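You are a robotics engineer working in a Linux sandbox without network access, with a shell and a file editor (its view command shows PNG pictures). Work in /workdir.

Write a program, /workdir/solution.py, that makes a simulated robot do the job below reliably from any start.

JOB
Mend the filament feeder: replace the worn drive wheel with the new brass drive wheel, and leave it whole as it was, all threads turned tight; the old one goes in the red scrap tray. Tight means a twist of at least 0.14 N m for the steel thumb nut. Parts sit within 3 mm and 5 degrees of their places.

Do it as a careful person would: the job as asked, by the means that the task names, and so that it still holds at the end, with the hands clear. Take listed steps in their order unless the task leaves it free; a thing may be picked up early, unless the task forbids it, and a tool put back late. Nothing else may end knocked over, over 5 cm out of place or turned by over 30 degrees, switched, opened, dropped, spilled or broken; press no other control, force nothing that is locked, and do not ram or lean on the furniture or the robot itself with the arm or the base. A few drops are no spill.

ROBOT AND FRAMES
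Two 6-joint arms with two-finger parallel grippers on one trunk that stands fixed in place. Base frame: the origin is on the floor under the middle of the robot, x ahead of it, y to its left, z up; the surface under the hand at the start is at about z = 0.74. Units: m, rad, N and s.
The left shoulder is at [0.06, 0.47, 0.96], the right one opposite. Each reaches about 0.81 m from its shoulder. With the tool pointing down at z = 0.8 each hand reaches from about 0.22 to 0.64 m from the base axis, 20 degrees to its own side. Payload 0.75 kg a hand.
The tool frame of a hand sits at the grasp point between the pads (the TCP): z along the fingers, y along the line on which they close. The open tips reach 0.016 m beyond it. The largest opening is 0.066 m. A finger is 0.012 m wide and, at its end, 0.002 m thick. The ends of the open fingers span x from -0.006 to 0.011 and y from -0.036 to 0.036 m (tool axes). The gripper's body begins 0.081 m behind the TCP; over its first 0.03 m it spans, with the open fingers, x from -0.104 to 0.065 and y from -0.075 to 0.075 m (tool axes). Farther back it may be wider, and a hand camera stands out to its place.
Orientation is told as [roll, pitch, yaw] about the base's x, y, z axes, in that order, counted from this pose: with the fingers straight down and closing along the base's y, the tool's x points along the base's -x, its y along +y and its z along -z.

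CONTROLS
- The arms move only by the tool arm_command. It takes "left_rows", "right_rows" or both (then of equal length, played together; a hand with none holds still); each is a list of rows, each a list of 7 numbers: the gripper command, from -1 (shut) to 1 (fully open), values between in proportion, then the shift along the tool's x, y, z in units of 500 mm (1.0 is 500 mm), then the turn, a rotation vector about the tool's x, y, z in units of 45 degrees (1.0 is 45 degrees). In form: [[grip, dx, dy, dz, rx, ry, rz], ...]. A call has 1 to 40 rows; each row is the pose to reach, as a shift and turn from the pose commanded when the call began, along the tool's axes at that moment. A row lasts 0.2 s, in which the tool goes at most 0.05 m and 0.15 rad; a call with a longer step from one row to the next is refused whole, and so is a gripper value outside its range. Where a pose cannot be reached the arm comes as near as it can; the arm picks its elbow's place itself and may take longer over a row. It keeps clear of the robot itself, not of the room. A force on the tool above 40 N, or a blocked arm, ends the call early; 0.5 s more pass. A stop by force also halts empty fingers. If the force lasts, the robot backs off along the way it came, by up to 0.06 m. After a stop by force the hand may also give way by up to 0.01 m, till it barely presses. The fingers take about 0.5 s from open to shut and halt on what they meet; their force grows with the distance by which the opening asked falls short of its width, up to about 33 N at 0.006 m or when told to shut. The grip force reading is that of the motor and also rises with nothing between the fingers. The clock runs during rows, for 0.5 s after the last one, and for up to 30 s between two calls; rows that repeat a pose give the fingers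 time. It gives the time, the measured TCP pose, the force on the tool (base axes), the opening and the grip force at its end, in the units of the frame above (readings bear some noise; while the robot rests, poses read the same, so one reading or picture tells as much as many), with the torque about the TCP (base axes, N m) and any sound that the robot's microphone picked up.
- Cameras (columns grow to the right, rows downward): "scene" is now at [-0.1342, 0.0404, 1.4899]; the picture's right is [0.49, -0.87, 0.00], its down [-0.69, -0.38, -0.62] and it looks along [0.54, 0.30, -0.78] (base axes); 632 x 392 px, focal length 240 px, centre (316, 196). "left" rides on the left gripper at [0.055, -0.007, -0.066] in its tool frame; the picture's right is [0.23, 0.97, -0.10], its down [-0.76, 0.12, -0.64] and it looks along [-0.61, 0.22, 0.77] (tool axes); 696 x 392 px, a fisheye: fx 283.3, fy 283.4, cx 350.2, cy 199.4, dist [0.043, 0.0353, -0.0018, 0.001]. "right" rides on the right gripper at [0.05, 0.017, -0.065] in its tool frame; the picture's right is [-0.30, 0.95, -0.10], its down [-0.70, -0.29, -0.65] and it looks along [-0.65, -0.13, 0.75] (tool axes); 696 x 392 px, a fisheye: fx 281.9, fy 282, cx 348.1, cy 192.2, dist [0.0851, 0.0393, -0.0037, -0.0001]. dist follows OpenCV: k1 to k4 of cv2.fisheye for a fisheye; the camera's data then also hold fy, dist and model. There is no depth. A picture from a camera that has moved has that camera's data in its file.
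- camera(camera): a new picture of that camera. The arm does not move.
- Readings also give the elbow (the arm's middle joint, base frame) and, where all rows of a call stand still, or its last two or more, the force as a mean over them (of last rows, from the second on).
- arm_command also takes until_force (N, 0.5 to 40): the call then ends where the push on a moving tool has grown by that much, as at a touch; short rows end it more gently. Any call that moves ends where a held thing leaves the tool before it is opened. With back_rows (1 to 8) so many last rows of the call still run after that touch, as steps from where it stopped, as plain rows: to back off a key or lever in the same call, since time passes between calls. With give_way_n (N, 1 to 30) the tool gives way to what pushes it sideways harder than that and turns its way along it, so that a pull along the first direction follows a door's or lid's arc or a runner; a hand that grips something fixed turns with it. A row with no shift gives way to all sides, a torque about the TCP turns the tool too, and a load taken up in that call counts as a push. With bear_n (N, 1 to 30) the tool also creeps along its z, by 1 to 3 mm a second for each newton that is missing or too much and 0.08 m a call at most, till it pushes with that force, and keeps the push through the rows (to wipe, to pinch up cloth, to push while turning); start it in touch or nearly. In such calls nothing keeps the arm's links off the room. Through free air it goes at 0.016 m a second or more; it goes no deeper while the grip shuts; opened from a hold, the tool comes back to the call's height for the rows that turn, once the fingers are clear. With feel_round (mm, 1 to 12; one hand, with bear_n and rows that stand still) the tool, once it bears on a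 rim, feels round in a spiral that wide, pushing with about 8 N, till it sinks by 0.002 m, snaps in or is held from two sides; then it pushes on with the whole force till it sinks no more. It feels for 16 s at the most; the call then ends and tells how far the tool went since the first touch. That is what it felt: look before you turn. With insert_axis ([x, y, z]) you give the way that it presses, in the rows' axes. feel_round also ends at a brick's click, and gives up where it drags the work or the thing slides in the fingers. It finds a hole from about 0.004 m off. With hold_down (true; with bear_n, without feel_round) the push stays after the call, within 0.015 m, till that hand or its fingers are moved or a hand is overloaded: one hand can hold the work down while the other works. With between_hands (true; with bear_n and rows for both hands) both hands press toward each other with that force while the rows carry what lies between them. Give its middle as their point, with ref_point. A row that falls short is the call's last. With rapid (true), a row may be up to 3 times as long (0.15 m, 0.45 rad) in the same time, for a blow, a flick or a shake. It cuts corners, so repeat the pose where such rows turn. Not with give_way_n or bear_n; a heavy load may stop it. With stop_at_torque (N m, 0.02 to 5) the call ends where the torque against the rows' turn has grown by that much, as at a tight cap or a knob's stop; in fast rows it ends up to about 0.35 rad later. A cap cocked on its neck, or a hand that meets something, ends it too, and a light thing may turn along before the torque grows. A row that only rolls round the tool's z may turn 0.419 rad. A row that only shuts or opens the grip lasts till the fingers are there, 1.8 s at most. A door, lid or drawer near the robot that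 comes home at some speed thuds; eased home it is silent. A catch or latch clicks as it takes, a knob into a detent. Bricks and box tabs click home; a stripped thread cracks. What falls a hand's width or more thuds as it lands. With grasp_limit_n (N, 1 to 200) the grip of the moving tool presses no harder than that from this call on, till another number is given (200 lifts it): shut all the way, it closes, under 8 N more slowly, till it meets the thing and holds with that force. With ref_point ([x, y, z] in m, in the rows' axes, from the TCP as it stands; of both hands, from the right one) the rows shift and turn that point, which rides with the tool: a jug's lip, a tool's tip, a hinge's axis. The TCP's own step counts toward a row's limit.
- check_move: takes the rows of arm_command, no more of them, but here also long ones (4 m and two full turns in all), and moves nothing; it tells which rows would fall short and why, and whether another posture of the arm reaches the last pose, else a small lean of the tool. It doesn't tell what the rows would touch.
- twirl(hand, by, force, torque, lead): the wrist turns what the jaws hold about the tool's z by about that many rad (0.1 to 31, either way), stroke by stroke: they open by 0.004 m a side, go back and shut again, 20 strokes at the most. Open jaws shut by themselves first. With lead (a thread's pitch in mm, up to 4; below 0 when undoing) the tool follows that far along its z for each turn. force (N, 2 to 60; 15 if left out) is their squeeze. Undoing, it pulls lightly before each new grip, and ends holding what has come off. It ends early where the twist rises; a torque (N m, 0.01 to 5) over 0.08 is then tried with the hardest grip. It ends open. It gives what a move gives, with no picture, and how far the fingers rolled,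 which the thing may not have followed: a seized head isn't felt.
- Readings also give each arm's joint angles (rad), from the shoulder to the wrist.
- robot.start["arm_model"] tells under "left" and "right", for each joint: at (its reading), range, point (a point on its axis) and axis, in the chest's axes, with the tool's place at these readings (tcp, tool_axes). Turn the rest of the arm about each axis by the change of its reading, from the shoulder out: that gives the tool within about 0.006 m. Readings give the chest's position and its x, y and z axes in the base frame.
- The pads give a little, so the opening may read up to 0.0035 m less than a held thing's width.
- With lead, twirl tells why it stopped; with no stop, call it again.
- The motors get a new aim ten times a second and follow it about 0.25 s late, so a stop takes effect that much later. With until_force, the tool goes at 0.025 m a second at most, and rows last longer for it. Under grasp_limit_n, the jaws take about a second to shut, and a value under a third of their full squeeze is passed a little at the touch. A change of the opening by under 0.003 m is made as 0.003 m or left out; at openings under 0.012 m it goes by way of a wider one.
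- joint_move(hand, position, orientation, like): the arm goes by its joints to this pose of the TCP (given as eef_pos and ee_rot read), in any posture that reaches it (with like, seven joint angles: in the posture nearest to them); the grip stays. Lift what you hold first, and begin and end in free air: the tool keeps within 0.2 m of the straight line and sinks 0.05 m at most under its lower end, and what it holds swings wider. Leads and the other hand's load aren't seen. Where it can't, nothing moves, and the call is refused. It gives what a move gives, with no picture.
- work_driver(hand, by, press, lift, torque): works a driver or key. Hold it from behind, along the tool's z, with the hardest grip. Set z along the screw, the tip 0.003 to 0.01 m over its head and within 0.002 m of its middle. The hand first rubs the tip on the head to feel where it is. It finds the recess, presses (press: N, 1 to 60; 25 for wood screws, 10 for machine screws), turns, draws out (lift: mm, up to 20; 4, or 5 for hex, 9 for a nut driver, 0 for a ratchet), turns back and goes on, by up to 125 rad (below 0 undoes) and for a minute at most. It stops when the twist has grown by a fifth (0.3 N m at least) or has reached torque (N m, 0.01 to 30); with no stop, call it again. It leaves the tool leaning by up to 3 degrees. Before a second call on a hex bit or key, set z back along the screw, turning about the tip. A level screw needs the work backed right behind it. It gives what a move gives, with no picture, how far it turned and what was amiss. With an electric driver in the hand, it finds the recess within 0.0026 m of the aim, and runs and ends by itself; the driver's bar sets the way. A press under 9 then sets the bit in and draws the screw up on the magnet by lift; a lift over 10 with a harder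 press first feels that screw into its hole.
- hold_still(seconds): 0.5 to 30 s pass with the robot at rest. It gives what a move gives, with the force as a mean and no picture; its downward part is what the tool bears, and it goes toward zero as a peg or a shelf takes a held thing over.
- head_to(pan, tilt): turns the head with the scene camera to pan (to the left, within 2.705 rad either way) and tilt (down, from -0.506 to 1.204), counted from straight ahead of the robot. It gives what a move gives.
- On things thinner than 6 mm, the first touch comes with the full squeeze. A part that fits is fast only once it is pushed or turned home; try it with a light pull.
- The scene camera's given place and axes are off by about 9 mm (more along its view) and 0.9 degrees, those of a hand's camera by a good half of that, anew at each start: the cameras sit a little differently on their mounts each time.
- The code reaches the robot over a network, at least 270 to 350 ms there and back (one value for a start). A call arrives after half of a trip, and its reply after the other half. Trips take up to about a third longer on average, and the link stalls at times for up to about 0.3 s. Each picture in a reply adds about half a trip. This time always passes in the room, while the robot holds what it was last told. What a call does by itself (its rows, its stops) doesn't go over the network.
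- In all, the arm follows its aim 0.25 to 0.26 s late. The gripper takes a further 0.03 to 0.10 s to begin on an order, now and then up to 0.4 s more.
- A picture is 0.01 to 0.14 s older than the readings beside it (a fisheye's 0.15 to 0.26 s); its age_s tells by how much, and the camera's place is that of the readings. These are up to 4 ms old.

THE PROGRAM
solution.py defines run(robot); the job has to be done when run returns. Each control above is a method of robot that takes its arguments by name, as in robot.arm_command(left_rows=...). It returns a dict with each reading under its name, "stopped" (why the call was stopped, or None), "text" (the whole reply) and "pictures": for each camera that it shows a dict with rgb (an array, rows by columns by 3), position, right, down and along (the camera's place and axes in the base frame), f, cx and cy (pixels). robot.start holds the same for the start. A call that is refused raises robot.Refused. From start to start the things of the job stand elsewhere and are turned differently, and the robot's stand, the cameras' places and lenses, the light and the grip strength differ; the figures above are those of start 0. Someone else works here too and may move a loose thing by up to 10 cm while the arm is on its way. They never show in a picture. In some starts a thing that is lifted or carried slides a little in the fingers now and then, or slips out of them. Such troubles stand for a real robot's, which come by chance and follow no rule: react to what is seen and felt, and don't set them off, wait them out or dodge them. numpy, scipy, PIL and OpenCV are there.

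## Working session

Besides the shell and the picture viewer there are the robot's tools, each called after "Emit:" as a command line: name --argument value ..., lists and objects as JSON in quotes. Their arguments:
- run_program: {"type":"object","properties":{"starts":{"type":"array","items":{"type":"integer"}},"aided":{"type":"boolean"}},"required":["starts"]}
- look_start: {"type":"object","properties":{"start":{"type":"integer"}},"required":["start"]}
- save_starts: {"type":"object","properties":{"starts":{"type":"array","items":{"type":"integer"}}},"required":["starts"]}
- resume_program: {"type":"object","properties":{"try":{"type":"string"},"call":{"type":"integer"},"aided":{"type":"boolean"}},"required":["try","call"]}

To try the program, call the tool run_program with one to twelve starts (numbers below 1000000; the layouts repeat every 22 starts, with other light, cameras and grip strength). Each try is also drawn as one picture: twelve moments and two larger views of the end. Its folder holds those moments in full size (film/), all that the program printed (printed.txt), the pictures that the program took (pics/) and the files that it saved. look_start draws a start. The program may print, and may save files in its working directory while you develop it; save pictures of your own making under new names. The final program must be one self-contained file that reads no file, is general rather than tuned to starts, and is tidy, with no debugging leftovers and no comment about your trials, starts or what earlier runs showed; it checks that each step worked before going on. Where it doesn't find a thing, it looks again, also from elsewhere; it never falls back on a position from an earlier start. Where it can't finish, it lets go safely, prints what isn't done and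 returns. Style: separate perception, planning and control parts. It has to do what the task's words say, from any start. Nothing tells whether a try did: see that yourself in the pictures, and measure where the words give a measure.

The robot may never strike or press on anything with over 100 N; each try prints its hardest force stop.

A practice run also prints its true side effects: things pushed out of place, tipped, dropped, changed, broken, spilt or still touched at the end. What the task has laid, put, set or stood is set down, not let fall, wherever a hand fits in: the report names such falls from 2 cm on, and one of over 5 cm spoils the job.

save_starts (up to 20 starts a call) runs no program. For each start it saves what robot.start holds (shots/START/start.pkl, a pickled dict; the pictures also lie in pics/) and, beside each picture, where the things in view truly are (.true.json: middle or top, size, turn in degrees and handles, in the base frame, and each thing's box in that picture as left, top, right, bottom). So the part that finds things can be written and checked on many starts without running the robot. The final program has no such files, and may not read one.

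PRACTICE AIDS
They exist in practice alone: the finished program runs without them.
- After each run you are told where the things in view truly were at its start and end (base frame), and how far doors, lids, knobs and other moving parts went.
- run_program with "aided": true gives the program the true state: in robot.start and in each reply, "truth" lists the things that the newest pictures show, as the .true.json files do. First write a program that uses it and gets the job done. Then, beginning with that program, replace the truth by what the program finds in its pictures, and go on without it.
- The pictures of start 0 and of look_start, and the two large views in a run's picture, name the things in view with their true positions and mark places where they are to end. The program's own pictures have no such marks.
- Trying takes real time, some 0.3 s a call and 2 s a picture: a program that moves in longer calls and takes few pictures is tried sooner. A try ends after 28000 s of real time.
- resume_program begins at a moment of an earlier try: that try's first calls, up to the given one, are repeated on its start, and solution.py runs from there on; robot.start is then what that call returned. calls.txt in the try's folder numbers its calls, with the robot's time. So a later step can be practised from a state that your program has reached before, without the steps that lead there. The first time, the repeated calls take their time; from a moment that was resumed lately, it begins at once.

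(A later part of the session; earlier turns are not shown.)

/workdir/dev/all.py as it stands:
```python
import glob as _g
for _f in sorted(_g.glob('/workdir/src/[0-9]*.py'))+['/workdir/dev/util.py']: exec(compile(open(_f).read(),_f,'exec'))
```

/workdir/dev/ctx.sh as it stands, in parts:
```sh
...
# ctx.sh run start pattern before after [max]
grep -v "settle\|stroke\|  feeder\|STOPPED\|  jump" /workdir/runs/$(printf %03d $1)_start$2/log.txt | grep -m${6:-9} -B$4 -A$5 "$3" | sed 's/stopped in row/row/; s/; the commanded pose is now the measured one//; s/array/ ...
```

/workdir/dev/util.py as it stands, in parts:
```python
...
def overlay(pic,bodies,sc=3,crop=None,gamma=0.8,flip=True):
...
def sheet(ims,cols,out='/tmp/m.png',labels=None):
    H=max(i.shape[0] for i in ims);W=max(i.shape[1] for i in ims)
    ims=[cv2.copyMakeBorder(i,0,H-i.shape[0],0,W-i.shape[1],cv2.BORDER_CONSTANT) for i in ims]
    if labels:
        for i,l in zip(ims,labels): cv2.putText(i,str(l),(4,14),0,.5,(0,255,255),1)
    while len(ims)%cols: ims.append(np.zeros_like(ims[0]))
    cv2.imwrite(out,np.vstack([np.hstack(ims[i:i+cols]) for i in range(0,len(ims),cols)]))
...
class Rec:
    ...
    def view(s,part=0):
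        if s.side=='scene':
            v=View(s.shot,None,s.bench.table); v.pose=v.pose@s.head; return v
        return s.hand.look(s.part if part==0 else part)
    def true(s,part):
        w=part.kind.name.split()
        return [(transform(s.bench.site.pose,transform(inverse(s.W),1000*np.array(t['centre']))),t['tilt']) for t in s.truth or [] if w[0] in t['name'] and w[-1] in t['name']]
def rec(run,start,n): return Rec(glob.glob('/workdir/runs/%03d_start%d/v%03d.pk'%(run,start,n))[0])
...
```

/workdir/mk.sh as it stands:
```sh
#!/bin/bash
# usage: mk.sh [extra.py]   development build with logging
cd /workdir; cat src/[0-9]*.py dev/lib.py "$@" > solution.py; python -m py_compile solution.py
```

```bash
cd /workdir && ./mk.sh; for s in 0 2 4 8; do echo "=== $s"; grep -n "MISHAP\|STOPPED\|DROPPED\|Traceback\|Error\|STEP drop" runs/026_start$s/log.txt | grep -v "torque" | sed 's/stopped in row/row/; s/; the commanded pose is now the measured one//' | cut -c1-150 | head -70; done
```

```text
=== 0
161:STEP drop ['red hand wheel'] call 196
169:DROPPED red hand wheel
170:STEP drop ['thumb nut'] call 208
178:DROPPED thumb nut
179:STEP drop ['thumb nut'] call 219
188:DROPPED thumb nut
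189:STEP drop ['white gear'] call 229
197:DROPPED white gear
198:STEP drop ['worn drive wheel'] call 241
206:DROPPED worn drive wheel
207:STEP drop ['brass drive wheel'] call 254
215:  STOPPED row 15 (left hand): the held thing left the tool call 263
216:MISHAP a move was stopped (row 15 (left hand): the held thing left the tool) call 263
217:STEP drop ['brass drive wheel'] call 266
252:DROPPED brass drive wheel
253:STEP drop ['red hand wheel'] call 315
265:MISHAP no hand gets at the place of the red hand wheel call 325
266:STEP drop ['red hand wheel'] call 327
268:MISHAP no hand gets at the place of the red hand wheel call 327
270:STEP drop ['thumb nut'] call 330
285:DROPPED thumb nut
286:STEP drop ['thumb nut'] call 346
298:DROPPED thumb nut
299:STEP drop ['white gear'] call 360
311:DROPPED white gear
312:STEP drop ['worn drive wheel'] call 377
322:MISHAP no hand gets at the place of the worn drive wheel call 385
323:STEP drop ['worn drive wheel'] call 386
325:MISHAP no hand gets at the place of the worn drive wheel call 386
327:STEP drop ['brass drive wheel'] call 388
350:DROPPED brass drive wheel
351:STEP drop ['thumb nut'] call 417
524:MISHAP the thumb nut could not be taken the right way call 604
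525:STEP drop ['thumb nut'] call 607
617:DROPPED thumb nut
618:STEP drop ['thumb nut'] call 709
729:MISHAP the fingers did not get down beside the thumb nut call 831
730:STEP drop ['thumb nut'] call 834
804:MISHAP the fingers did not get down beside the thumb nut call 915
806:STEP drop ['white gear'] call 919
832:DROPPED white gear
833:STEP drop ['brass drive wheel'] call 953
845:DROPPED brass drive wheel
846:STEP drop ['thumb nut'] call 967
902:  STOPPED row 5 (left hand): the held thing left the tool call 1025
903:MISHAP a move was stopped (row 5 (left hand): the held thing left the tool) call 1025
904:STEP drop ['thumb nut'] call 1028
917:DROPPED thumb nut
918:STEP drop ['white gear'] call 1046
930:DROPPED white gear
931:STEP drop ['brass drive wheel'] call 1062
945:MISHAP the fingers did not get down beside the brass drive wheel call 1079
946:STEP drop ['brass drive wheel'] call 1082
977:DROPPED brass drive wheel
=== 2
178:STEP drop ['red hand wheel'] call 238
186:DROPPED red hand wheel
187:STEP drop ['thumb nut'] call 247
195:DROPPED thumb nut
196:STEP drop ['thumb nut'] call 257
205:DROPPED thumb nut
206:STEP drop ['white gear'] call 266
214:DROPPED white gear
215:STEP drop ['worn drive wheel'] call 275
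223:DROPPED worn drive wheel
224:STEP drop ['brass drive wheel'] call 288
253:DROPPED brass drive wheel
254:STEP drop ['red hand wheel'] call 323
268:DROPPED red hand wheel
269:STEP drop ['thumb nut'] call 339
275:MISHAP no hand gets at the place of the thumb nut call 343
276:STEP drop ['thumb nut'] call 345
278:MISHAP no hand gets at the place of the thumb nut call 345
280:STEP drop ['thumb nut'] call 348
286:MISHAP no hand gets at the place of the thumb nut call 352
287:STEP drop ['thumb nut'] call 354
289:MISHAP no hand gets at the place of the thumb nut call 354
291:STEP drop ['white gear'] call 357
302:MISHAP the fingers did not get down beside the white gear call 372
303:STEP drop ['white gear'] call 375
310:MISHAP the fingers did not get down beside the white gear call 386
312:STEP drop ['worn drive wheel'] call 390
324:DROPPED worn drive wheel
325:STEP drop ['brass drive wheel'] call 406
360:DROPPED brass drive wheel
361:STEP drop ['red hand wheel'] call 453
375:DROPPED red hand wheel
376:STEP drop ['worn drive wheel'] call 470
426:DROPPED worn drive wheel
427:STEP drop ['brass drive wheel'] call 535
461:DROPPED brass drive wheel
462:STEP drop ['red hand wheel'] call 581
496:DROPPED red hand wheel
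497:STEP drop ['worn drive wheel'] call 629
510:MISHAP no hand gets at the place of the worn drive wheel call 641
511:STEP drop ['worn drive wheel'] call 643
513:MISHAP no hand gets at the place of the worn drive wheel call 643
515:STEP drop ['brass drive wheel'] call 645
527:DROPPED brass drive wheel
=== 4
165:STEP drop ['red hand wheel'] call 214
173:DROPPED red hand wheel
174:STEP drop ['thumb nut'] call 226
183:DROPPED thumb nut
184:STEP drop ['thumb nut'] call 237
191:MISHAP the fingers did not get down beside the thumb nut call 249
192:STEP drop ['thumb nut'] call 252
199:MISHAP the fingers did not get down beside the thumb nut call 264
201:STEP drop ['white gear'] call 268
208:MISHAP the fingers did not get down beside the white gear call 280
209:STEP drop ['white gear'] call 283
218:DROPPED white gear
219:STEP drop ['worn drive wheel'] call 300
227:MISHAP the fingers did not get down beside the worn drive wheel call 312
228:STEP drop ['worn drive wheel'] call 315
235:MISHAP the fingers did not get down beside the worn drive wheel call 327
237:STEP drop ['brass drive wheel'] call 331
247:DROPPED brass drive wheel
248:STEP drop ['red hand wheel'] call 345
308:MISHAP no hand gets at the place of the red hand wheel call 392
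309:STEP drop ['red hand wheel'] call 394
311:MISHAP no hand gets at the place of the red hand wheel call 394
313:STEP drop ['thumb nut'] call 397
354:MISHAP no hand gets at the place of the thumb nut call 425
356:STEP drop ['thumb nut'] call 426
358:MISHAP no hand gets at the place of the thumb nut call 426
360:STEP drop ['white gear'] call 428
507:  STOPPED row 5 (left hand): the force on the tool passed its limit at 40 N (the readings are from after the stop) call 588
508:MISHAP a move was stopped (row 5 (left hand): the force on the tool passed its limit at 40 N (the readings are from after the stop)) call 588
509:STEP drop ['white gear'] call 590
511:  STOPPED row 2 (left hand): the force on the tool passed its limit at 57 N (the readings are from after the stop) call 592
512:MISHAP a move was stopped (row 2 (left hand): the force on the tool passed its limit at 57 N (the readings are from after the stop)) call 592
515:  STOPPED row 5 (left hand): the force on the tool passed its limit at 46 N (the readings are from after the stop) call 596
516:MISHAP a move was stopped (row 5 (left hand): the force on the tool passed its limit at 46 N (the readings are from after the stop)) call 596
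518:  STOPPED stopped (left hand): the force on the tool passed its limit at 59 N (the readings are from after the stop) call 599
520:  STOPPED row 4 (left hand): the force on the tool passed its limit at 43 N (the readings are from after the stop) call 600
521:MISHAP a move was stopped (row 4 (left hand): the force on the tool passed its limit at 43 N (the readings are from after the stop)) call 600
522:STEP drop ['brass drive wheel'] call 602
523:MISHAP a move was refused (it found no way there; nothing moved) call 602
526:STEP drop ['brass drive wheel'] call 604
527:MISHAP a move was refused (it found no way there; nothing moved) call 604
530:MISHAP a move was refused (it found no way there; nothing moved) call 606
532:MISHAP a move was refused (it found no way there; nothing moved) call 608
=== 8
147:STEP drop ['red hand wheel'] call 175
155:DROPPED red hand wheel
156:STEP drop ['thumb nut'] call 184
164:DROPPED thumb nut
165:STEP drop ['thumb nut'] call 194
173:DROPPED thumb nut
174:STEP drop ['white gear'] call 205
182:DROPPED white gear
183:STEP drop ['worn drive wheel'] call 219
191:DROPPED worn drive wheel
192:STEP drop ['brass drive wheel'] call 229
203:DROPPED brass drive wheel
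204:STEP drop ['red hand wheel'] call 240
246:  STOPPED row 16 (right hand): the arm was blocked (hand on the other arm) call 278
247:MISHAP a move was stopped (row 16 (right hand): the arm was blocked (hand on the other arm)) call 278
248:STEP drop ['red hand wheel'] call 279
341:MISHAP the red hand wheel is nowhere to be seen call 359
345:STEP drop ['thumb nut'] call 362
395:  STOPPED row 29 (left hand): the force on the tool passed its limit at 53 N (the readings are from after the stop) call 407
396:MISHAP a move was stopped (row 29 (left hand): the force on the tool passed its limit at 53 N (the readings are from after the stop)) call 407
397:STEP drop ['thumb nut'] call 409
409:MISHAP the fingers did not get down beside the thumb nut call 427
411:STEP drop ['thumb nut'] call 431
422:MISHAP the fingers did not close on the thumb nut call 449
423:STEP drop ['thumb nut'] call 452
434:DROPPED thumb nut
435:STEP drop ['white gear'] call 471
447:DROPPED white gear
448:STEP drop ['worn drive wheel'] call 488
485:DROPPED worn drive wheel
486:STEP drop ['brass drive wheel'] call 531
521:DROPPED brass drive wheel
522:STEP drop ['thumb nut'] call 573
557:DROPPED thumb nut
558:STEP drop ['white gear'] call 612
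582:DROPPED white gear
583:STEP drop ['worn drive wheel'] call 644
594:MISHAP the fingers did not get down beside the worn drive wheel call 660
595:STEP drop ['worn drive wheel'] call 663
603:DROPPED worn drive wheel
604:STEP drop ['brass drive wheel'] call 674
610:MISHAP no hand gets at the place of the brass drive wheel call 678
611:STEP drop ['brass drive wheel'] call 680
613:MISHAP no hand gets at the place of the brass drive wheel call 680
615:STEP drop ['thumb nut'] call 682
633:  STOPPED row 11 (left hand): the force on the tool passed its limit at 54 N (the readings are from after the stop) call 701
634:MISHAP a move was stopped (row 11 (left hand): the force on the tool passed its limit at 54 N (the readings are from after the stop)) call 701
635:STEP drop ['thumb nut'] call 704
666:MISHAP the fingers did not close on the thumb nut call 740
668:STEP drop ['white gear'] call 744
723:DROPPED white gear
724:STEP drop ['worn drive wheel'] call 820
735:MISHAP the fingers did not get down beside the worn drive wheel call 836
736:STEP drop ['worn drive wheel'] call 839
743:MISHAP the fingers did not get down beside the worn drive wheel call 851
```

```bash
cd /workdir && sed -n 1,32p runs/026_start4/log.txt | cut -c1-200; echo ...; sed -n 165,247p runs/026_start4/log.txt | cut -c1-200
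```

```text
TRUE feeder [489.   171.   732.82] -86.0 k 0.992
STEP get_ready [] call 0
  jump left [ 10.   8. -11.  -2.   2.  15.]
  look 0 left call 3 t 3 
  look 1 left call 5 t 6 
  jump right [  4.   7. -10.  -0.   7.   3.]
  look 2 right call 8 t 11 
  look 3 right call 10 t 13 
STEP survey [] call 10
  look 4 scene call 12 t 13 
  look 5 left call 14 t 21 
  view [(0.99, 306), (0.99, 307), (0.94, 285), (0.94, 285)]
  site left k 0.970 [ 487.1  172.2  740.1 -149.6] b [-0. -0. -0. -9. -3.  0.] M [ 0.6  1.3 -9.8 -0.5  0.6  0.2] res [-0.  0.  0. -0.  0.  0.] sup 0.99
  look 6 left call 16 t 24 
  view [(0.94, 367), (0.94, 367)]
  site left k 0.983 [ 488.5  171.2  735.7 -150.5] b [ -0. -11.  -4.  -9.   7.  -8.] M [ 0.6  1.3 -9.8 -0.5  0.9  0.5] res [-0.   0.2  0.  -0.9 -0.1 -0.2] sup 0.94
  look 7 left call 18 t 31 
  view [(0.81, 266), (0.81, 266)]
  site left k 0.988 [ 489.1  171.4  734.3 -150. ] b [-0. -7. -7. -3.  9. -4.] M [ 0.4  1.1 -9.6 -3.4  5.1  3.6] res [ 0.5 -0.2  0.2  0.   0.   0.1] sup 0.81
  look 8 left call 21 t 43 
  view [(0.87, 332), (0.87, 332)]
  site left k 0.990 [ 489.5  171.2  734.  -149.2] b [ 0. -7. -9. -2. 10.  4.] M [ 0.1  1.1 -9.6 -4.5  6.   3.9] res [-1.   0.4  0.3 -0.4  1.2 -0.1] sup 0.87
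  look 9 left call 23 t 48 
  view [(0.99, 383), (0.99, 383)]
  site left k 0.984 [ 489.1  171.5  735.2 -150.5] b [-0. -6.  1. -4. -1. -8.] M [ 0.1  1.2 -9.5 -3.5  6.   4.2] res [ 0.  -0.1 -1.1  1.9  0.3  0.4] sup 0.99
  look 10 left call 25 t 56 
  view [(0.97, 341), (0.97, 345)]
  site left k 0.985 [ 488.7  171.8  734.9 -150.5] b [-0. -2.  2. -4. -4. -8.] M [ 0.   1.3 -9.5 -2.6  6.3  4.6] res [ 0.2  0.7 -1.5  1.8  0.7  0.5] sup 0.97
STEP search ['brass drive wheel'] call 25
  look 11 scene call 27 t 61 
  maybe [[347.0, 10.0, 735.0]]
  look 12 left call 29 t 67  true [348.   6. 746.] tilt 0
...
STEP drop ['red hand wheel'] call 214
  fetch loose tilt 0.00 lean 0.00
  look 25 left call 217 t 494  true [379. 248. 742.] tilt 0
    cand *[379. 248. 735.] t0 s0.89/79 c0.96 | [379. 248. 735.] t0 s0.89/80 c0.95 | [379. 248. 748.] t180 s0.71/74 c0.96
  settle 1 True [ 0.2 -0.2  0. ] [ 2. -5. -2.]
  settle 2 True [-0.5 -0.3  0.6] [-5.  4.  2.]
  closing red hand wheel [ 0.41  0.21 -0.62] lean 0.00 roll 0.16 slack 211
  gripped red hand wheel gap 25.9 [ 0.29 -0.04 -0.61]
DROPPED red hand wheel
STEP drop ['thumb nut'] call 226
  fetch loose tilt 0.00 lean 0.00
  look 26 left call 229 t 530  true [397. 184. 742.] tilt 0 true [313. 234. 742.] tilt 0
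    cand *[396. 184. 735.] t0 s0.76/51 c0.94 | [396. 184. 735.] t0 s0.68/45 c0.94 | [401. 175. 739.] t47 s0.53/35 c0.84
  settle 0 True [ 1.4 -0.9 -0. ] [-5. -4.  4.]
  settle 1 True [ 0.5 -0.3  0.1] [-2. -1.  4.]
  closing thumb nut [-0.51  0.31 -0.08] lean 0.00 roll 0.60 slack 159
  gripped thumb nut gap 19.7 [ 0.67 -0.81 -0.11]
  TEXT left hand out of reach, approached as far as the arm can: row 37 (row 37: the arm would meet the robot's body; short by 0.012 m and 0.0 rad) call 235
DROPPED thumb nut
STEP drop ['thumb nut'] call 237
  fetch loose tilt 0.00 lean 0.00
  look 27 left call 240 t 565  true [365. 424. 742.] tilt 180 true [313. 234. 742.] tilt 0
    cand [313. 233. 735.] t0 s0.81/43 c0.95 | *[313. 233. 735.] t0 s0.72/39 c0.95 | [321. 228. 739.] t47 s0.56/32 c0.88
  settle 4 False [ -3.6   0.6 -19.1] [-11.  -6.   4.]
  settle 4 False [  2.7  -2.1 -14.5] [-14. -19.   2.]
  closing thumb nut [-2.47  1.95 14.47] lean 0.00 roll 0.04 slack 254
MISHAP the fingers did not get down beside the thumb nut call 249
STEP drop ['thumb nut'] call 252
  fetch loose tilt 0.00 lean 0.00
  look 28 left call 255 t 599  true [365. 424. 742.] tilt 180 true [313. 234. 742.] tilt 0
    cand [313. 234. 735.] t0 s0.71/42 c0.97 | *[313. 234. 735.] t0 s0.69/40 c0.96 | [322. 229. 739.] t47 s0.56/34 c0.90
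  settle 4 False [ 4.  -4.5 -8.3] [-23. -22.  -2.]
  settle 4 False [ 4.2 -5.1 -6. ] [-20. -20.   1.]
  closing thumb nut [-4.    4.9   5.97] lean 0.00 roll 0.03 slack 254
MISHAP the fingers did not get down beside the thumb nut call 264
STEP stand_clear [] call 267
STEP drop ['white gear'] call 268
  fetch loose tilt 0.00 lean 0.00
  look 29 left call 271 t 634  true [316. 313. 743.] tilt 0
    cand *[315. 312. 734.] t0 s0.80/85 c0.92 | [315. 312. 734.] t0 s0.80/86 c0.92 | [308. 310. 752.] t146 s0.50/59 c0.79
  settle 4 False [ 7.6 -4.9 -4.4] [-19. -34.  -2.]
  settle 4 False [ 4.5 -2.3 -4.8] [-10. -18.   0.]
  closing white gear [-4.25  2.15  4.78] lean 0.00 roll -0.03 slack 299
MISHAP the fingers did not get down beside the white gear call 280
STEP drop ['white gear'] call 283
  fetch loose tilt 0.00 lean 0.00
  look 30 left call 286 t 664  true [316. 313. 743.] tilt 0
    cand *[315. 312. 734.] t0 s0.79/87 c0.92 | [315. 312. 734.] t0 s0.76/84 c0.93 | [311. 313. 751.] t180 s0.45/58 c0.81
  settle 4 False [ 5.2 -2.4 -1.3] [-13. -25.   3.]
  settle 4 False [ 3.1 -2.  -0.4] [ -8. -14.  -4.]
  closing white gear [-2.98  1.95  0.33] lean 0.00 roll -0.04 slack 300
  gripped white gear gap 32.4 [-3.18  1.32  0.48]
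  TEXT left hand out of reach, approached as far as the arm can: row 35 (row 35: the arm would meet the robot's body; short by 0.023 m and 0.017 rad) call 299
DROPPED white gear
STEP drop ['worn drive wheel'] call 300
  fetch loose tilt 0.00 lean 0.00
  TEXT heard: thud, thud call 301
  look 31 left call 303 t 712  true [333. 166. 746.] tilt 0
    cand [334. 165. 735.] t0 s0.91/59 c0.43 | *[334. 165. 735.] t0 s0.90/60 c0.43 | [331. 166. 757.] t180 s0.56/39 c0.43
  settle 4 False [ -6.6   0.3 -29.1] [-16.   8.   2.]
  settle 4 False [ -1.2  -4.8 -24.8] [-16.   2.   5.]
  closing worn drive wheel [ 1.16  4.63 24.76] lean 0.00 roll -0.06 slack 191
MISHAP the fingers did not get down beside the worn drive wheel call 312
STEP drop ['worn drive wheel'] call 315
  fetch loose tilt 0.00 lean 0.00
  look 32 left call 318 t 748  true [333. 166. 746.] tilt 0
    cand [333. 165. 735.] t0 s0.94/66 c0.56 | *[333. 165. 735.] t0 s0.95/69 c0.55 | [331. 167. 757.] t180 s0.62/46 c0.55
  settle 4 False [ -0.2  -2.5 -18.5] [-17.  -7.  -1.]
  settle 4 False [  4.9  -7.8 -13.6] [-22. -16.  -2.]
  closing worn drive wheel [-4.73  7.58 13.52] lean 0.00 roll -0.06 slack 191
MISHAP the fingers did not get down beside the worn drive wheel call 327
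STEP stand_clear [] call 330
STEP drop ['brass drive wheel'] call 331
  fetch loose tilt 0.00 lean 0.00
  look 33 left call 334 t 789  true [348.   6. 746.] tilt 0
    cand [349.   6. 735.] t0 s0.96/78 c0.94 | *[349.   6. 735.] t0 s0.95/76 c0.94 | [348.   7. 757.] t180 s0.52/43 c0.90
  settle 0 True [-0.4 -1.  -0. ] [-16.  -9.  12.]
  settle 4 False [ 0.7 -0.7 -0.1] [-5. -3. -3.]
  closing brass drive wheel [-0.68  0.59  0.07] lean 0.00 roll 0.02 slack 53
  gripped brass drive wheel gap 12.7 [-0.59  1.45 -0.03]
  TEXT left hand out of reach, approached as far as the arm can: row 22 (row 22: the arm can't take that pose from this posture; short by 0.026 m and 0.07 rad) call 343
  TEXT heard: thud call 345
DROPPED brass drive wheel
```

```bash
cd /workdir && sed -n 248,312p runs/026_start4/log.txt | grep -v settle | cut -c1-220; echo ...; sed -n 480,523p runs/026_start4/log.txt | cut -c1-200
```

```text
STEP drop ['red hand wheel'] call 345
  look 34 left call 347 t 820 
  maybe []
  TEXT left hand out of reach, approached as far as the arm can: row 2 (row 2: joint 5 at its end (1 is at the shoulder); short by 0.028 m and 0.035 rad) call 348
  look 35 scene call 349 t 822 
  maybe [[361.0, 447.0, 735.0]]
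  TEXT left hand out of reach, approached as far as the arm can: row 1 (row 1: joint 5 at its end (1 is at the shoulder); short by 0.042 m and 0.052 rad) call 350
  look 36 left call 351 t 823 
    cand 
  TEXT left hand out of reach, approached as far as the arm can: row 1 (row 1: joint 5 at its end (1 is at the shoulder); short by 0.044 m and 0.052 rad) call 352
  look 37 left call 353 t 825 
  maybe []
  TEXT left hand out of reach, approached as far as the arm can: row 1 (row 1: joint 5 at its end (1 is at the shoulder); short by 0.042 m and 0.07 rad) call 354
  look 38 left call 355 t 827 
  maybe []
  TEXT left hand out of reach, approached as far as the arm can: row 1 (row 1: joint 5 at its end (1 is at the shoulder); short by 0.044 m and 0.07 rad) call 356
  look 39 left call 357 t 828 
  maybe []
  TEXT left hand out of reach, approached as far as the arm can: row 1 (row 1: joint 5 at its end (1 is at the shoulder); short by 0.04 m and 0.07 rad) call 358
  look 40 left call 359 t 830 
  maybe []
  TEXT left hand out of reach, approached as far as the arm can: row 1 (row 1: joint 5 at its end (1 is at the shoulder); short by 0.024 m and 0.14 rad) call 360
  look 41 left call 361 t 832 
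  maybe []
  TEXT left hand out of reach, approached as far as the arm can: row 1 (row 1: joint 5 at its end (1 is at the shoulder); short by 0.04 m and 0.052 rad) call 362
  look 42 left call 363 t 834 
  maybe []
  TEXT left hand out of reach, approached as far as the arm can: row 1 (row 1: joint 5 at its end (1 is at the shoulder); short by 0.046 m and 0.052 rad) call 364
  look 43 scene call 366 t 836 
  maybe []
  look 44 scene call 368 t 836 
  maybe [[538.0, -76.0, 735.0]]
  look 45 right call 370 t 845 
  view [(0.95, 165), (0.95, 165)]
  site right k 0.985 [ 488.7  171.8  734.9 -150.5] b [  2.  -0.  -0.  12.  -0. -25.] M [-3.3  0.7  6.7 -0.5  0.1 -1.1] res [-0.   0.  -0.1  0.1  0.  -0. ] sup 0.95
  look 46 right call 372 t 849 
  view [(0.95, 179), (0.95, 179)]
  site right k 0.985 [ 488.7  171.8  734.9 -150.5] b [  2.  -1.   2.  10.  -2. -27.] M [-3.4  0.7  6.7  0.6  1.1 -0.5] res [ 0.1  0.  -0.2 -0.   0.3 -0.3] sup 0.95
  look 47 right call 374 t 853 
  view [(0.95, 203), (0.95, 203)]
  site right k 0.985 [ 488.7  171.8  734.9 -150.5] b [  5.  -7.   4.  11.   2. -23.] M [-3.4  0.7  6.7  0.6  0.5 -0.8] res [ 0.1  0.3  0.2  0.2 -0.2 -0. ] sup 0.95
  look 48 right call 376 t 857 
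    cand [508. -83. 749.] t90 s0.25/6 c0.77 | [513. -79. 735.] t0 s0.30/8 c0.69 | [516. -69. 749.] t90 s0.18/3 c0.78
  TEXT left hand out of reach, approached as far as the arm can: row 1 (row 1: joint 5 at its end (1 is at the shoulder); short by 0.042 m and 0.052 rad) call 378
  look 49 left call 379 t 865 
  maybe []
  TEXT left hand out of reach, approached as far as the arm can: row 1 (row 1: joint 5 at its end (1 is at the shoulder); short by 0.04 m and 0.07 rad) call 380
  look 50 right call 382 t 872 
  maybe []
  look 51 right call 384 t 877 
  maybe []
  TEXT left hand out of reach, approached as far as the arm can: row 1 (row 1: joint 5 at its end (1 is at the shoulder); short by 0.044 m and 0.052 rad) call 386
  look 52 left call 387 t 883 
  maybe []
  TEXT left hand out of reach, approached as far as the arm can: row 1 (row 1: joint 5 at its end (1 is at the shoulder); short by 0.043 m and 0.052 rad) call 388
  look 53 right call 390 t 890 
  maybe [[529.0, -51.0, 735.0]]
  look 54 right call 392 t 893 
    cand [521. -86. 749.] t90 s0.59/24 c0.82 | [511. -84. 749.] t90 s0.52/24 c0.85 | [509. -84. 749.] t90 s0.53/25 c0.80
  fetch loose tilt 1.57 lean 0.70
MISHAP no hand gets at the place of the red hand wheel call 392
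STEP drop ['red hand wheel'] call 394
  fetch loose tilt 1.57 lean 0.70
MISHAP no hand gets at the place of the red hand wheel call 394
STEP stand_clear [] call 396
...
  look 125 left call 560 t 1291 
    cand 
  look 126 left call 562 t 1296 
    cand [450. 258. 805.] t90 s0.30/16 c0.54 | [454. 246. 805.] t90 s0.21/12 c0.52 | [442. 254. 805.] t90 s0.20/12 c0.53
  look 127 scene call 564 t 1301 
  maybe [[471.0, 211.0, 735.0], [429.0, 196.0, 788.0], [502.0, 112.0, 735.0], [458.0, 105.0, 788.0], [566.0, 194.0, 735.0], [517.0, 181.0, 788.0], [524.0, -572.0, 735.0]]
  look 128 right call 566 t 1308 
    cand [431. 108. 814.] t146 s0.29/20 c0.36 | [419. 113. 814.] t90 s0.26/19 c0.32 | [431. 118. 814.] t146 s0.23/14 c0.33
  look 129 left call 569 t 1319 
    cand [498. 253. 805.] t90 s0.21/14 c0.70 | [499. 241. 805.] t146 s0.25/23 c0.62 | [501. 239. 805.] t146 s0.28/27 c0.58
  look 130 left call 571 t 1328 
    cand [455. 225. 752.] t90 s0.70/14 c0.49 | [463. 215. 752.] t146 s0.56/9 c0.60 | [462. 215. 752.] t146 s0.44/11 c0.64
  fetch loose tilt 1.57 lean 0.70
  look 131 left call 574 t 1338 
    cand [456. 250. 757.] t90 s0.32/24 c0.54 | [459. 241. 757.] t146 s0.38/41 c0.47 | [459. 239. 757.] t146 s0.32/34 c0.46
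  look 132 left call 577 t 1344 
  maybe [[451.0, 232.0, 788.0]]
  look 133 left call 579 t 1348 
    cand [459. 233. 752.] t146 s0.26/19 c0.50 | [460. 235. 752.] t146 s0.23/17 c0.50 | [445. 235. 788.] t0 s0.22/19 c0.50
  look 134 scene call 581 t 1353 
  maybe [[470.0, 207.0, 735.0], [428.0, 193.0, 788.0], [527.0, 117.0, 735.0], [481.0, 109.0, 788.0], [566.0, 194.0, 735.0], [517.0, 181.0, 788.0], [525.0, -572.0, 735.0], [221.0, 213.0, 735.0], [462.0
  look 135 left call 583 t 1358 
    cand [439. 230. 805.] t146 s0.21/28 c0.49 | [440. 233. 805.] t146 s0.21/22 c0.49 | [460. 231. 752.] t146 s0.19/14 c0.50
  look 136 left call 585 t 1363 
    cand [500. 240. 805.] t146 s0.27/26 c0.59 | [497. 254. 805.] t90 s0.17/11 c0.69 | [498. 241. 805.] t146 s0.24/22 c0.61
  look 137 left call 587 t 1370 
    cand [445. 127. 814.] t90 s0.30/21 c0.56 | [442. 177. 810.] t90 s0.19/13 c0.47 | [455. 180. 810.] t90 s0.17/14 c0.48
  STOPPED stopped in row 5 (left hand): the force on the tool passed its limit at 40 N (the readings are from after the stop); the commanded pose is now the measured one call 588
MISHAP a move was stopped (stopped in row 5 (left hand): the force on the tool passed its limit at 40 N (the readings are from after the stop); the commanded pose is now the measured one) call 588
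STEP drop ['white gear'] call 590
  jump left [  97.  131.    2.  -11. -117.  -32.]
  STOPPED stopped in row 2 (left hand): the force on the tool passed its limit at 57 N (the readings are from after the stop); the commanded pose is now the measured one call 592
MISHAP a move was stopped (stopped in row 2 (left hand): the force on the tool passed its limit at 57 N (the readings are from after the stop); the commanded pose is now the measured one) call 592
STEP stand_clear [] call 594
  jump left [ 134.  165.    0.   10. -148.  -45.]
  STOPPED stopped in row 5 (left hand): the force on the tool passed its limit at 46 N (the readings are from after the stop); the commanded pose is now the measured one call 596
MISHAP a move was stopped (stopped in row 5 (left hand): the force on the tool passed its limit at 46 N (the readings are from after the stop); the commanded pose is now the measured one) call 596
STEP stand_clear [] call 598
  STOPPED stopped (left hand): the force on the tool passed its limit at 59 N (the readings are from after the stop); the commanded pose is now the measured one call 599
  jump left [  79.  114.   -4.   -3. -105.  -39.]
  STOPPED stopped in row 4 (left hand): the force on the tool passed its limit at 43 N (the readings are from after the stop); the commanded pose is now the measured one call 600
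MISHAP a move was stopped (stopped in row 4 (left hand): the force on the tool passed its limit at 43 N (the readings are from after the stop); the commanded pose is now the measured one) call 600
STEP drop ['brass drive wheel'] call 602
MISHAP a move was refused (it found no way there; nothing moved) call 602
```

```bash
cd /workdir && ls runs/026_start4 | grep -v "^v" ; ls runs/026_start4/film; cat runs/026_start4/printed.txt | head; sed -n 585,602p runs/026_start4/calls.txt | cut -c1-250
```

```text
calls.txt
film
film.png
log.txt
pics
printed.txt
solution.py
trace.pks
00_0s.png
01_56s.png
02_97s.png
03_181s.png
04_295s.png
05_465s.png
06_682s.png
07_822s.png
08_913s.png
09_1062s.png
10_1271s.png
11_1428s.png
585 1363.6 s camera
586 1370.3 s arm_command
587 1370.7 s camera
588 1374.3 s arm_command
589 1375.8 s arm_command
590 1379.7 s arm_command
591 1381.1 s joint_move
592 1382.7 s arm_command
593 1383.8 s arm_command
594 1387.7 s arm_command
595 1389.0 s joint_move
596 1390.8 s arm_command
597 1392.3 s arm_command
598 1396.4 s arm_command
599 1398.0 s joint_move
600 1399.6 s arm_command
601 1400.7 s arm_command
602 1404.6 s arm_command
```

```bash
cd /workdir && grep -c "out of reach" runs/02[0-6]_start*/log.txt | grep -v ":0"; grep -n "out of reach" runs/026_start8/log.txt | cut -c1-170 | sed 's/out of reach, approached as far as the arm can//' | head -5;  grep -n "out of reach" runs/026_start8/log.txt | cut -c1-200 | sed 's/out of reach, approached as far as the arm can//' | tail -4; sed -n 385,400p runs/026_start8/log.txt | cut -c1-170; sed -n 615,640p runs/026_start8/log.txt | cut -c1-170
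```

```text
runs/026_start4/log.txt:35
runs/026_start8/log.txt:85
200:  TEXT left hand : row 40 (row 40: the arm would meet the robot's body; short by 0.018 m and 0.035 rad) call 238
201:  TEXT left hand : row 1 (row 1: the arm would meet the robot's body; short by 0.029 m and 0.052 rad) call 239
205:  TEXT left hand : row 23 (row 23: the arm can't take that pose from this posture; short by 0.01 m and 0.035 rad) call 2
206:  TEXT left hand : row 4 (row 4: the arm can't take that pose from this posture; short by 0.015 m and 0.017 rad) call 24
209:  TEXT left hand : row 1 (row 1: the arm can't take that pose from this posture; short by 0.029 m and 0.14 rad) call 244
392:  TEXT left hand : row 29 (row 29: joint 4 at its end (1 is at the shoulder); short by 0.016 m and 0.14 rad) call 403
581:  TEXT left hand : row 39 (row 39: the arm would meet the robot's body; short by 0.007 m and 0.0 rad) call 642
629:  TEXT left hand : row 1 (row 1: the arm can't take that pose from this posture; short by 0.006 m and 0.017 rad) call 694
722:  TEXT left hand : row 37 (row 37: the arm would meet the robot's body; short by 0.01 m and 0.0 rad) call 818
  TEXT left hand out of reach, approached as far as the arm can: row 4 (row 4: joint 4 at its end (1 is at the shoulder); short by 0.003 m and 0.087 rad) call 398
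  look 78 left call 399 t 882 
  maybe [[226.0, 665.0, 746.0]]
  TEXT left hand out of reach, approached as far as the arm can: row 1 (row 1: the arm would meet the robot's body; short by 0.012 m and 0.052 rad) call 400
  TEXT left hand out of reach, approached as far as the arm can: row 1 (row 1: the arm would meet the robot's body; short by 0.013 m and 0.052 rad) call 401
  look 79 left call 402 t 885 
    cand 
  TEXT left hand out of reach, approached as far as the arm can: row 29 (row 29: joint 4 at its end (1 is at the shoulder); short by 0.016 m and 0.14 rad) call 403
  look 80 left call 405 t 894 
  maybe []
  STOPPED stopped in row 29 (left hand): the force on the tool passed its limit at 53 N (the readings are from after the stop); the commanded pose is now the measured one
MISHAP a move was stopped (stopped in row 29 (left hand): the force on the tool passed its limit at 53 N (the readings are from after the stop); the commanded pose is now
STEP drop ['thumb nut'] call 409
  jump left [ 20.   2. -36. -70.  73.  59.]
  look 81 left call 413 t 933 
  maybe [[604.0, 581.0, 746.0]]
STEP drop ['thumb nut'] call 682
  look 127 left call 684 t 1594 
  maybe [[306.0, 277.0, 746.0], [455.0, 275.0, 798.0], [302.0, 325.0, 746.0], [427.0, 392.0, 746.0]]
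  look 128 left call 686 t 1597 
    cand [297. 334. 750.] t47 s0.44/26 c0.54 | [304. 327. 746.] t0 s0.52/29 c0.44 | [310. 328. 756.] t90 s0.47/25 c0.46
  look 129 left call 688 t 1601 
    cand [299. 318. 750.] t47 s0.60/31 c0.70 | [302. 316. 750.] t47 s0.52/27 c0.77 | [310. 325. 756.] t90 s0.61/30 c0.52
  fetch loose tilt 0.82 lean 0.41
  look 130 left call 691 t 1608 
    cand [310. 322. 750.] t47 s0.40/22 c0.74 | [310. 327. 750.] t47 s0.36/21 c0.68 | [308. 333. 750.] t47 s0.41/25 c0.62
  fetch loose tilt 0.82 lean 0.41
  look 131 left call 693 t 1618 
    cand [311. 274. 750.] t47 s0.62/21 c0.64 | [303. 270. 750.] t47 s0.46/22 c0.69 | [307. 276. 750.] t47 s0.44/22 c0.68
  fetch loose tilt 0.82 lean 0.41
  TEXT left hand out of reach, approached as far as the arm can: row 1 (row 1: the arm can't take that pose from this posture; short by 0.006 m and 0.017 rad) call 694
  look 132 left call 695 t 1620 
    cand [312. 277. 750.] t47 s0.52/25 c0.66 | [306. 273. 750.] t47 s0.54/26 c0.61 | [306. 272. 750.] t47 s0.47/22 c0.65
  settle 4 False [  3.5 -43.7  -6.8] [   8.   -3. -220.]
  STOPPED stopped in row 11 (left hand): the force on the tool passed its limit at 54 N (the readings are from after the stop); the commanded pose is now the measured one
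MISHAP a move was stopped (stopped in row 11 (left hand): the force on the tool passed its limit at 54 N (the readings are from after the stop); the commanded pose is now
STEP drop ['thumb nut'] call 704
  fetch loose tilt 0.82 lean 0.41
  jump left [  5.  32.  -0. -10. -39.   9.]
  look 133 left call 708 t 1654 
    cand [420. 243. 809.] t47 s0.38/14 c0.85 | [420. 257. 810.] t47 s0.53/19 c0.62 | [408. 259. 814.] t90 s0.42/16 c0.71
  fetch loose tilt 0.82 lean 0.41
```

View /workdir/runs/026_start4/film/11_1428s.png

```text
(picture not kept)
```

```bash
cd /workdir && f() { sed -n $2p runs/026_start$1/log.txt | grep -v "settle\|gripped" | sed 's/  */ /g' | cut -c1-190; }; f 0 253,265; f 0 312,322;  f 0 351,440
```

```text
STEP drop ['red hand wheel'] call 315
 look 38 left call 317 t 750 
 maybe []
 look 39 scene call 319 t 754 
 maybe []
 look 40 left call 321 t 758 
 maybe []
 look 41 left call 323 t 761 
 maybe [[396.0, 93.0, 741.0]]
 look 42 left call 325 t 764 
 cand [404. 67. 755.] t90 s0.41/15 c0.71 | [387. 74. 755.] t90 s0.40/16 c0.71 | [401. 75. 755.] t90 s0.39/16 c0.71
 fetch loose tilt 1.57 lean 0.70
MISHAP no hand gets at the place of the red hand wheel call 325
STEP drop ['worn drive wheel'] call 377
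 look 53 left call 379 t 902 
 maybe [[453.0, 225.0, 795.0], [451.0, 236.0, 804.0], [797.0, 629.0, 741.0], [499.0, 205.0, 795.0], [517.0, 458.0, 741.0]]
 look 54 left call 381 t 905 
 cand [773. 623. 751.] t99 s0.19/3 c0.43 | [788. 612. 751.] t99 s0.16/4 c0.44 | [795. 620. 751.] t99 s0.12/3 c0.34
 look 55 left call 383 t 910 
 cand 
 look 56 left call 385 t 918 
 cand [498. 198. 805.] t99 s0.75/9 c0.79 | [488. 216. 805.] t99 s0.76/13 c0.75 | [502. 208. 805.] t99 s0.62/8 c0.79
 fetch loose tilt 1.72 lean 0.70
MISHAP no hand gets at the place of the worn drive wheel call 385
STEP drop ['thumb nut'] call 417
 look 62 left call 419 t 1006 
 maybe [[514.0, 506.0, 741.0], [465.0, 441.0, 741.0], [805.0, 643.0, 741.0]]
 look 63 left call 421 t 1009 
 cand [524. 502. 745.] t47 s0.53/17 c0.84 | [472. 441. 745.] t47 s0.46/27 c0.89 | [522. 505. 745.] t47 s0.48/13 c0.82
 fetch loose tilt 0.82 lean 0.41
 look 64 left call 424 t 1016 
 cand [786. 672. 745.] t47 s0.13/2 c0.85 | [783. 673. 745.] t47 s0.19/3 c0.77 | [782. 666. 745.] t47 s0.18/3 c0.77
 look 65 left call 427 t 1022 
 maybe [[481.0, 335.0, 795.0], [514.0, 504.0, 741.0], [466.0, 441.0, 741.0], [805.0, 650.0, 741.0], [551.0, 473.0, 741.0]]
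 look 66 left call 429 t 1025 
 cand [801. 649. 745.] t47 s0.12/2 c0.75 | [798. 652. 745.] t47 s0.12/2 c0.72 | [806. 641. 745.] t47 s0.12/2 c0.70
 look 67 left call 431 t 1028 
 cand [802. 639. 745.] t47 s0.19/3 c0.85 | [805. 634. 745.] t47 s0.18/3 c0.81 | [810. 629. 745.] t47 s0.20/3 c0.69
 look 68 left call 433 t 1032 
 cand [526. 502. 745.] t47 s0.63/17 c0.87 | [519. 506. 745.] t47 s0.62/16 c0.88 | [523. 505. 745.] t47 s0.58/15 c0.86
 fetch loose tilt 0.82 lean 0.41
 look 69 left call 436 t 1038 
 cand [791. 631. 745.] t47 s0.17/3 c0.78 | [783. 644. 745.] t47 s0.18/3 c0.76 | [781. 642. 745.] t47 s0.13/2 c0.76
 look 70 left call 439 t 1044 
 maybe [[482.0, 332.0, 791.0], [513.0, 505.0, 741.0], [466.0, 441.0, 741.0], [804.0, 660.0, 741.0], [551.0, 473.0, 741.0]]
 look 71 left call 441 t 1047 
 cand [798. 675. 745.] t47 s0.24/4 c0.83 | [787. 676. 745.] t47 s0.18/3 c0.80 | [792. 662. 741.] t0 s0.20/3 c0.77
 look 72 left call 443 t 1050 
 cand [807. 590. 745.] t47 s0.30/6 c0.79 | [808. 595. 745.] t47 s0.30/6 c0.79 | [809. 585. 745.] t47 s0.24/5 c0.75
 look 73 left call 445 t 1054 
 cand [522. 506. 745.] t47 s0.58/15 c0.83 | [527. 501. 751.] t90 s0.53/17 c0.73 | [517. 506. 745.] t47 s0.41/12 c0.85
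 fetch loose tilt 0.82 lean 0.41
 look 74 left call 448 t 1061 
 cand *[524. 507. 745.] t47 s0.25/14 c0.53 | [520. 513. 745.] t47 s0.26/12 c0.43 | [512. 505. 740.] t0 s0.26/19 c0.39
 look 75 left call 451 t 1068 
 maybe [[479.0, 337.0, 795.0], [514.0, 504.0, 741.0], [466.0, 441.0, 741.0], [803.0, 654.0, 741.0], [551.0, 473.0, 741.0]]
 look 76 left call 453 t 1072 
 cand [798. 638. 745.] t47 s0.12/2 c0.74 | [811. 644. 751.] t90 s0.16/3 c0.71 | [800. 639. 745.] t47 s0.11/2 c0.69
 look 77 left call 455 t 1075 
 cand [806. 638. 745.] t47 s0.24/4 c0.83 | [813. 626. 745.] t47 s0.19/3 c0.68 | [793. 631. 745.] t47 s0.15/3 c0.68
 look 78 left call 457 t 1079 
 cand [522. 505. 745.] t47 s0.64/14 c0.87 | [519. 507. 745.] t47 s0.56/14 c0.87 | [527. 500. 751.] t90 s0.70/16 c0.74
 fetch loose tilt 0.82 lean 0.41
 look 79 left call 460 t 1086 
 cand *[525. 505. 745.] t47 s0.31/19 c0.52 | [521. 512. 745.] t47 s0.20/10 c0.42 | [512. 505. 741.] t0 s0.20/15 c0.39
 look 80 left call 463 t 1093 
 maybe [[482.0, 334.0, 792.0], [514.0, 505.0, 741.0], [466.0, 442.0, 741.0], [552.0, 473.0, 741.0], [804.0, 667.0, 741.0]]
 look 81 left call 465 t 1096 
 cand [802. 653. 745.] t47 s0.28/5 c0.74 | [799. 638. 741.] t0 s0.29/5 c0.70 | [800. 639. 745.] t47 s0.21/4 c0.75
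 look 82 left call 467 t 1099 
 cand [541. 480. 745.] t47 s0.26/15 c0.79 | [805. 598. 745.] t47 s0.26/5 c0.76 | [809. 611. 745.] t47 s0.25/5 c0.78
 look 83 left call 469 t 1103 
 cand [520. 508. 751.] t90 s0.61/17 c0.86 | [522. 505. 745.] t47 s0.61/14 c0.85 | [524. 502. 745.] t47 s0.60/15 c0.85
 fetch loose tilt 1.57 lean 0.70
 look 84 left call 472 t 1113 
 cand [516. 514. 745.] t47 s0.27/19 c0.58 | [506. 513. 745.] t47 s0.22/17 c0.57 | [511. 514. 745.] t47 s0.20/10 c0.59
 look 85 left call 475 t 1122 
 maybe [[479.0, 336.0, 795.0], [514.0, 505.0, 741.0], [465.0, 441.0, 741.0], [552.0, 473.0, 741.0], [803.0, 655.0, 741.0]]
 look 86 left call 477 t 1125 
 cand [801. 647. 745.] t47 s0.24/4 c0.71 | [798. 641. 745.] t47 s0.11/2 c0.79 | [795. 630. 741.] t0 s0.13/2 c0.74
 look 87 left call 479 t 1128 
 cand [560. 475. 745.] t47 s0.17/10 c0.42 | [511. 508. 745.] t47 s0.31/19 c0.27 | [514. 506. 745.] t47 s0.23/14 c0.33
 look 88 left call 481 t 1132 
 cand [523. 502. 745.] t47 s0.63/17 c0.90 | [521. 505. 745.] t47 s0.64/14 c0.88 | [522. 495. 745.] t47 s0.67/16 c0.80
 fetch loose tilt 0.82 lean 0.41
 look 89 left call 484 t 1138 
 cand [548. 481. 745.] t47 s0.27/17 c0.53 | [557. 477. 751.] t90 s0.30/18 c0.39 | *[523. 501. 745.] t47 s0.17/9 c0.52
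 look 90 left call 487 t 1144 
 maybe [[480.0, 331.0, 790.0], [514.0, 505.0, 741.0], [466.0, 441.0, 741.0], [552.0, 473.0, 741.0], [804.0, 653.0, 741.0]]
 look 91 left call 489 t 1147 
 cand [802. 641. 745.] t47 s0.24/4 c0.80 | [794. 654. 745.] t47 s0.19/3 c0.80 | [793. 654. 745.] t47 s0.18/3 c0.81
 look 92 left call 491 t 1150 
 cand [805. 594. 745.] t47 s0.18/4 c0.75 | [802. 597. 745.] t47 s0.20/4 c0.72 | [811. 584. 745.] t47 s0.16/3 c0.72
 look 93 left call 493 t 1154 
 cand [525. 502. 745.] t47 s0.52/15 c0.86 | [522. 505. 745.] t47 s0.52/13 c0.84 | [523. 507. 751.] t90 s0.48/15 c0.85
 fetch loose tilt 0.82 lean 0.41
 look 94 left call 496 t 1160 
 cand [785. 656. 745.] t47 s0.25/4 c0.87 | [792. 645. 745.] t47 s0.20/3 c0.74 | [793. 640. 745.] t47 s0.17/3 c0.77
 look 95 left call 499 t 1166 
 maybe [[481.0, 334.0, 793.0], [513.0, 505.0, 741.0], [465.0, 441.0, 741.0], [804.0, 651.0, 741.0], [551.0, 474.0, 741.0]]
 look 96 left call 501 t 1169 
 cand [808. 633. 745.] t47 s0.29/4 c0.67 | [800. 645. 745.] t47 s0.21/4 c0.72 | [804. 649. 751.] t90 s0.27/4 c0.58
 look 97 left call 503 t 1172 
 cand [803. 613. 745.] t47 s0.29/6 c0.75 | [798. 618. 745.] t47 s0.14/3 c0.79 | [805. 608. 745.] t47 s0.20/4 c0.71
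 look 98 left call 505 t 1176 
 cand [524. 502. 745.] t47 s0.62/18 c0.91 | [522. 505. 745.] t47 s0.60/15 c0.85 | [517. 507. 745.] t47 s0.56/14 c0.88
 fetch loose tilt 0.82 lean 0.41
 look 99 left call 508 t 1182 
 cand [785. 663. 745.] t47 s0.25/4 c0.77 | [784. 655. 745.] t47 s0.24/4 c0.69 | [790. 660. 751.] t90 s0.19/3 c0.70
 look 100 left call 511 t 1189 
 maybe [[481.0, 335.0, 795.0], [514.0, 505.0, 741.0], [466.0, 441.0, 741.0], [804.0, 656.0, 741.0], [551.0, 473.0, 741.0]]
 look 101 left call 513 t 1192 
 cand [802. 653. 745.] t47 s0.18/3 c0.74 | [810. 637. 745.] t47 s0.17/3 c0.74 | [799. 652. 745.] t47 s0.18/3 c0.61
 look 102 left call 515 t 1195 
```

```bash
cd /workdir && cat > dev/show.py <<'E'
exec(open('dev/all.py').read())
run,start=int(sys.argv[1]),int(sys.argv[2]); ims=[]
for n in sys.argv[3:]:
    r=rec(run,start,int(n)); v=r.view()
    ims.append(overlay(v,[],1,flip=r.side!='scene'))
    print(n,r.part and r.part.kind.name,r.part and r.truth and r.true(r.part), r.side!='scene' and r.tool[:3,3])
sheet(ims,2,labels=sys.argv[3:])
E
python dev/show.py 26 0 42 56 62 63 64 74
```

```text
42 red hand wheel [] [394.71  92.45 810.44]
56 worn drive wheel [] [440.75 233.16 915.37]
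62 thumb nut [] [435.4  442.05 930.54]
63 thumb nut [] [464.84 442.67 809.7 ]
64 thumb nut [] [518.33 497.6  794.72]
74 thumb nut [] [516.48 498.66 792.9 ]
```

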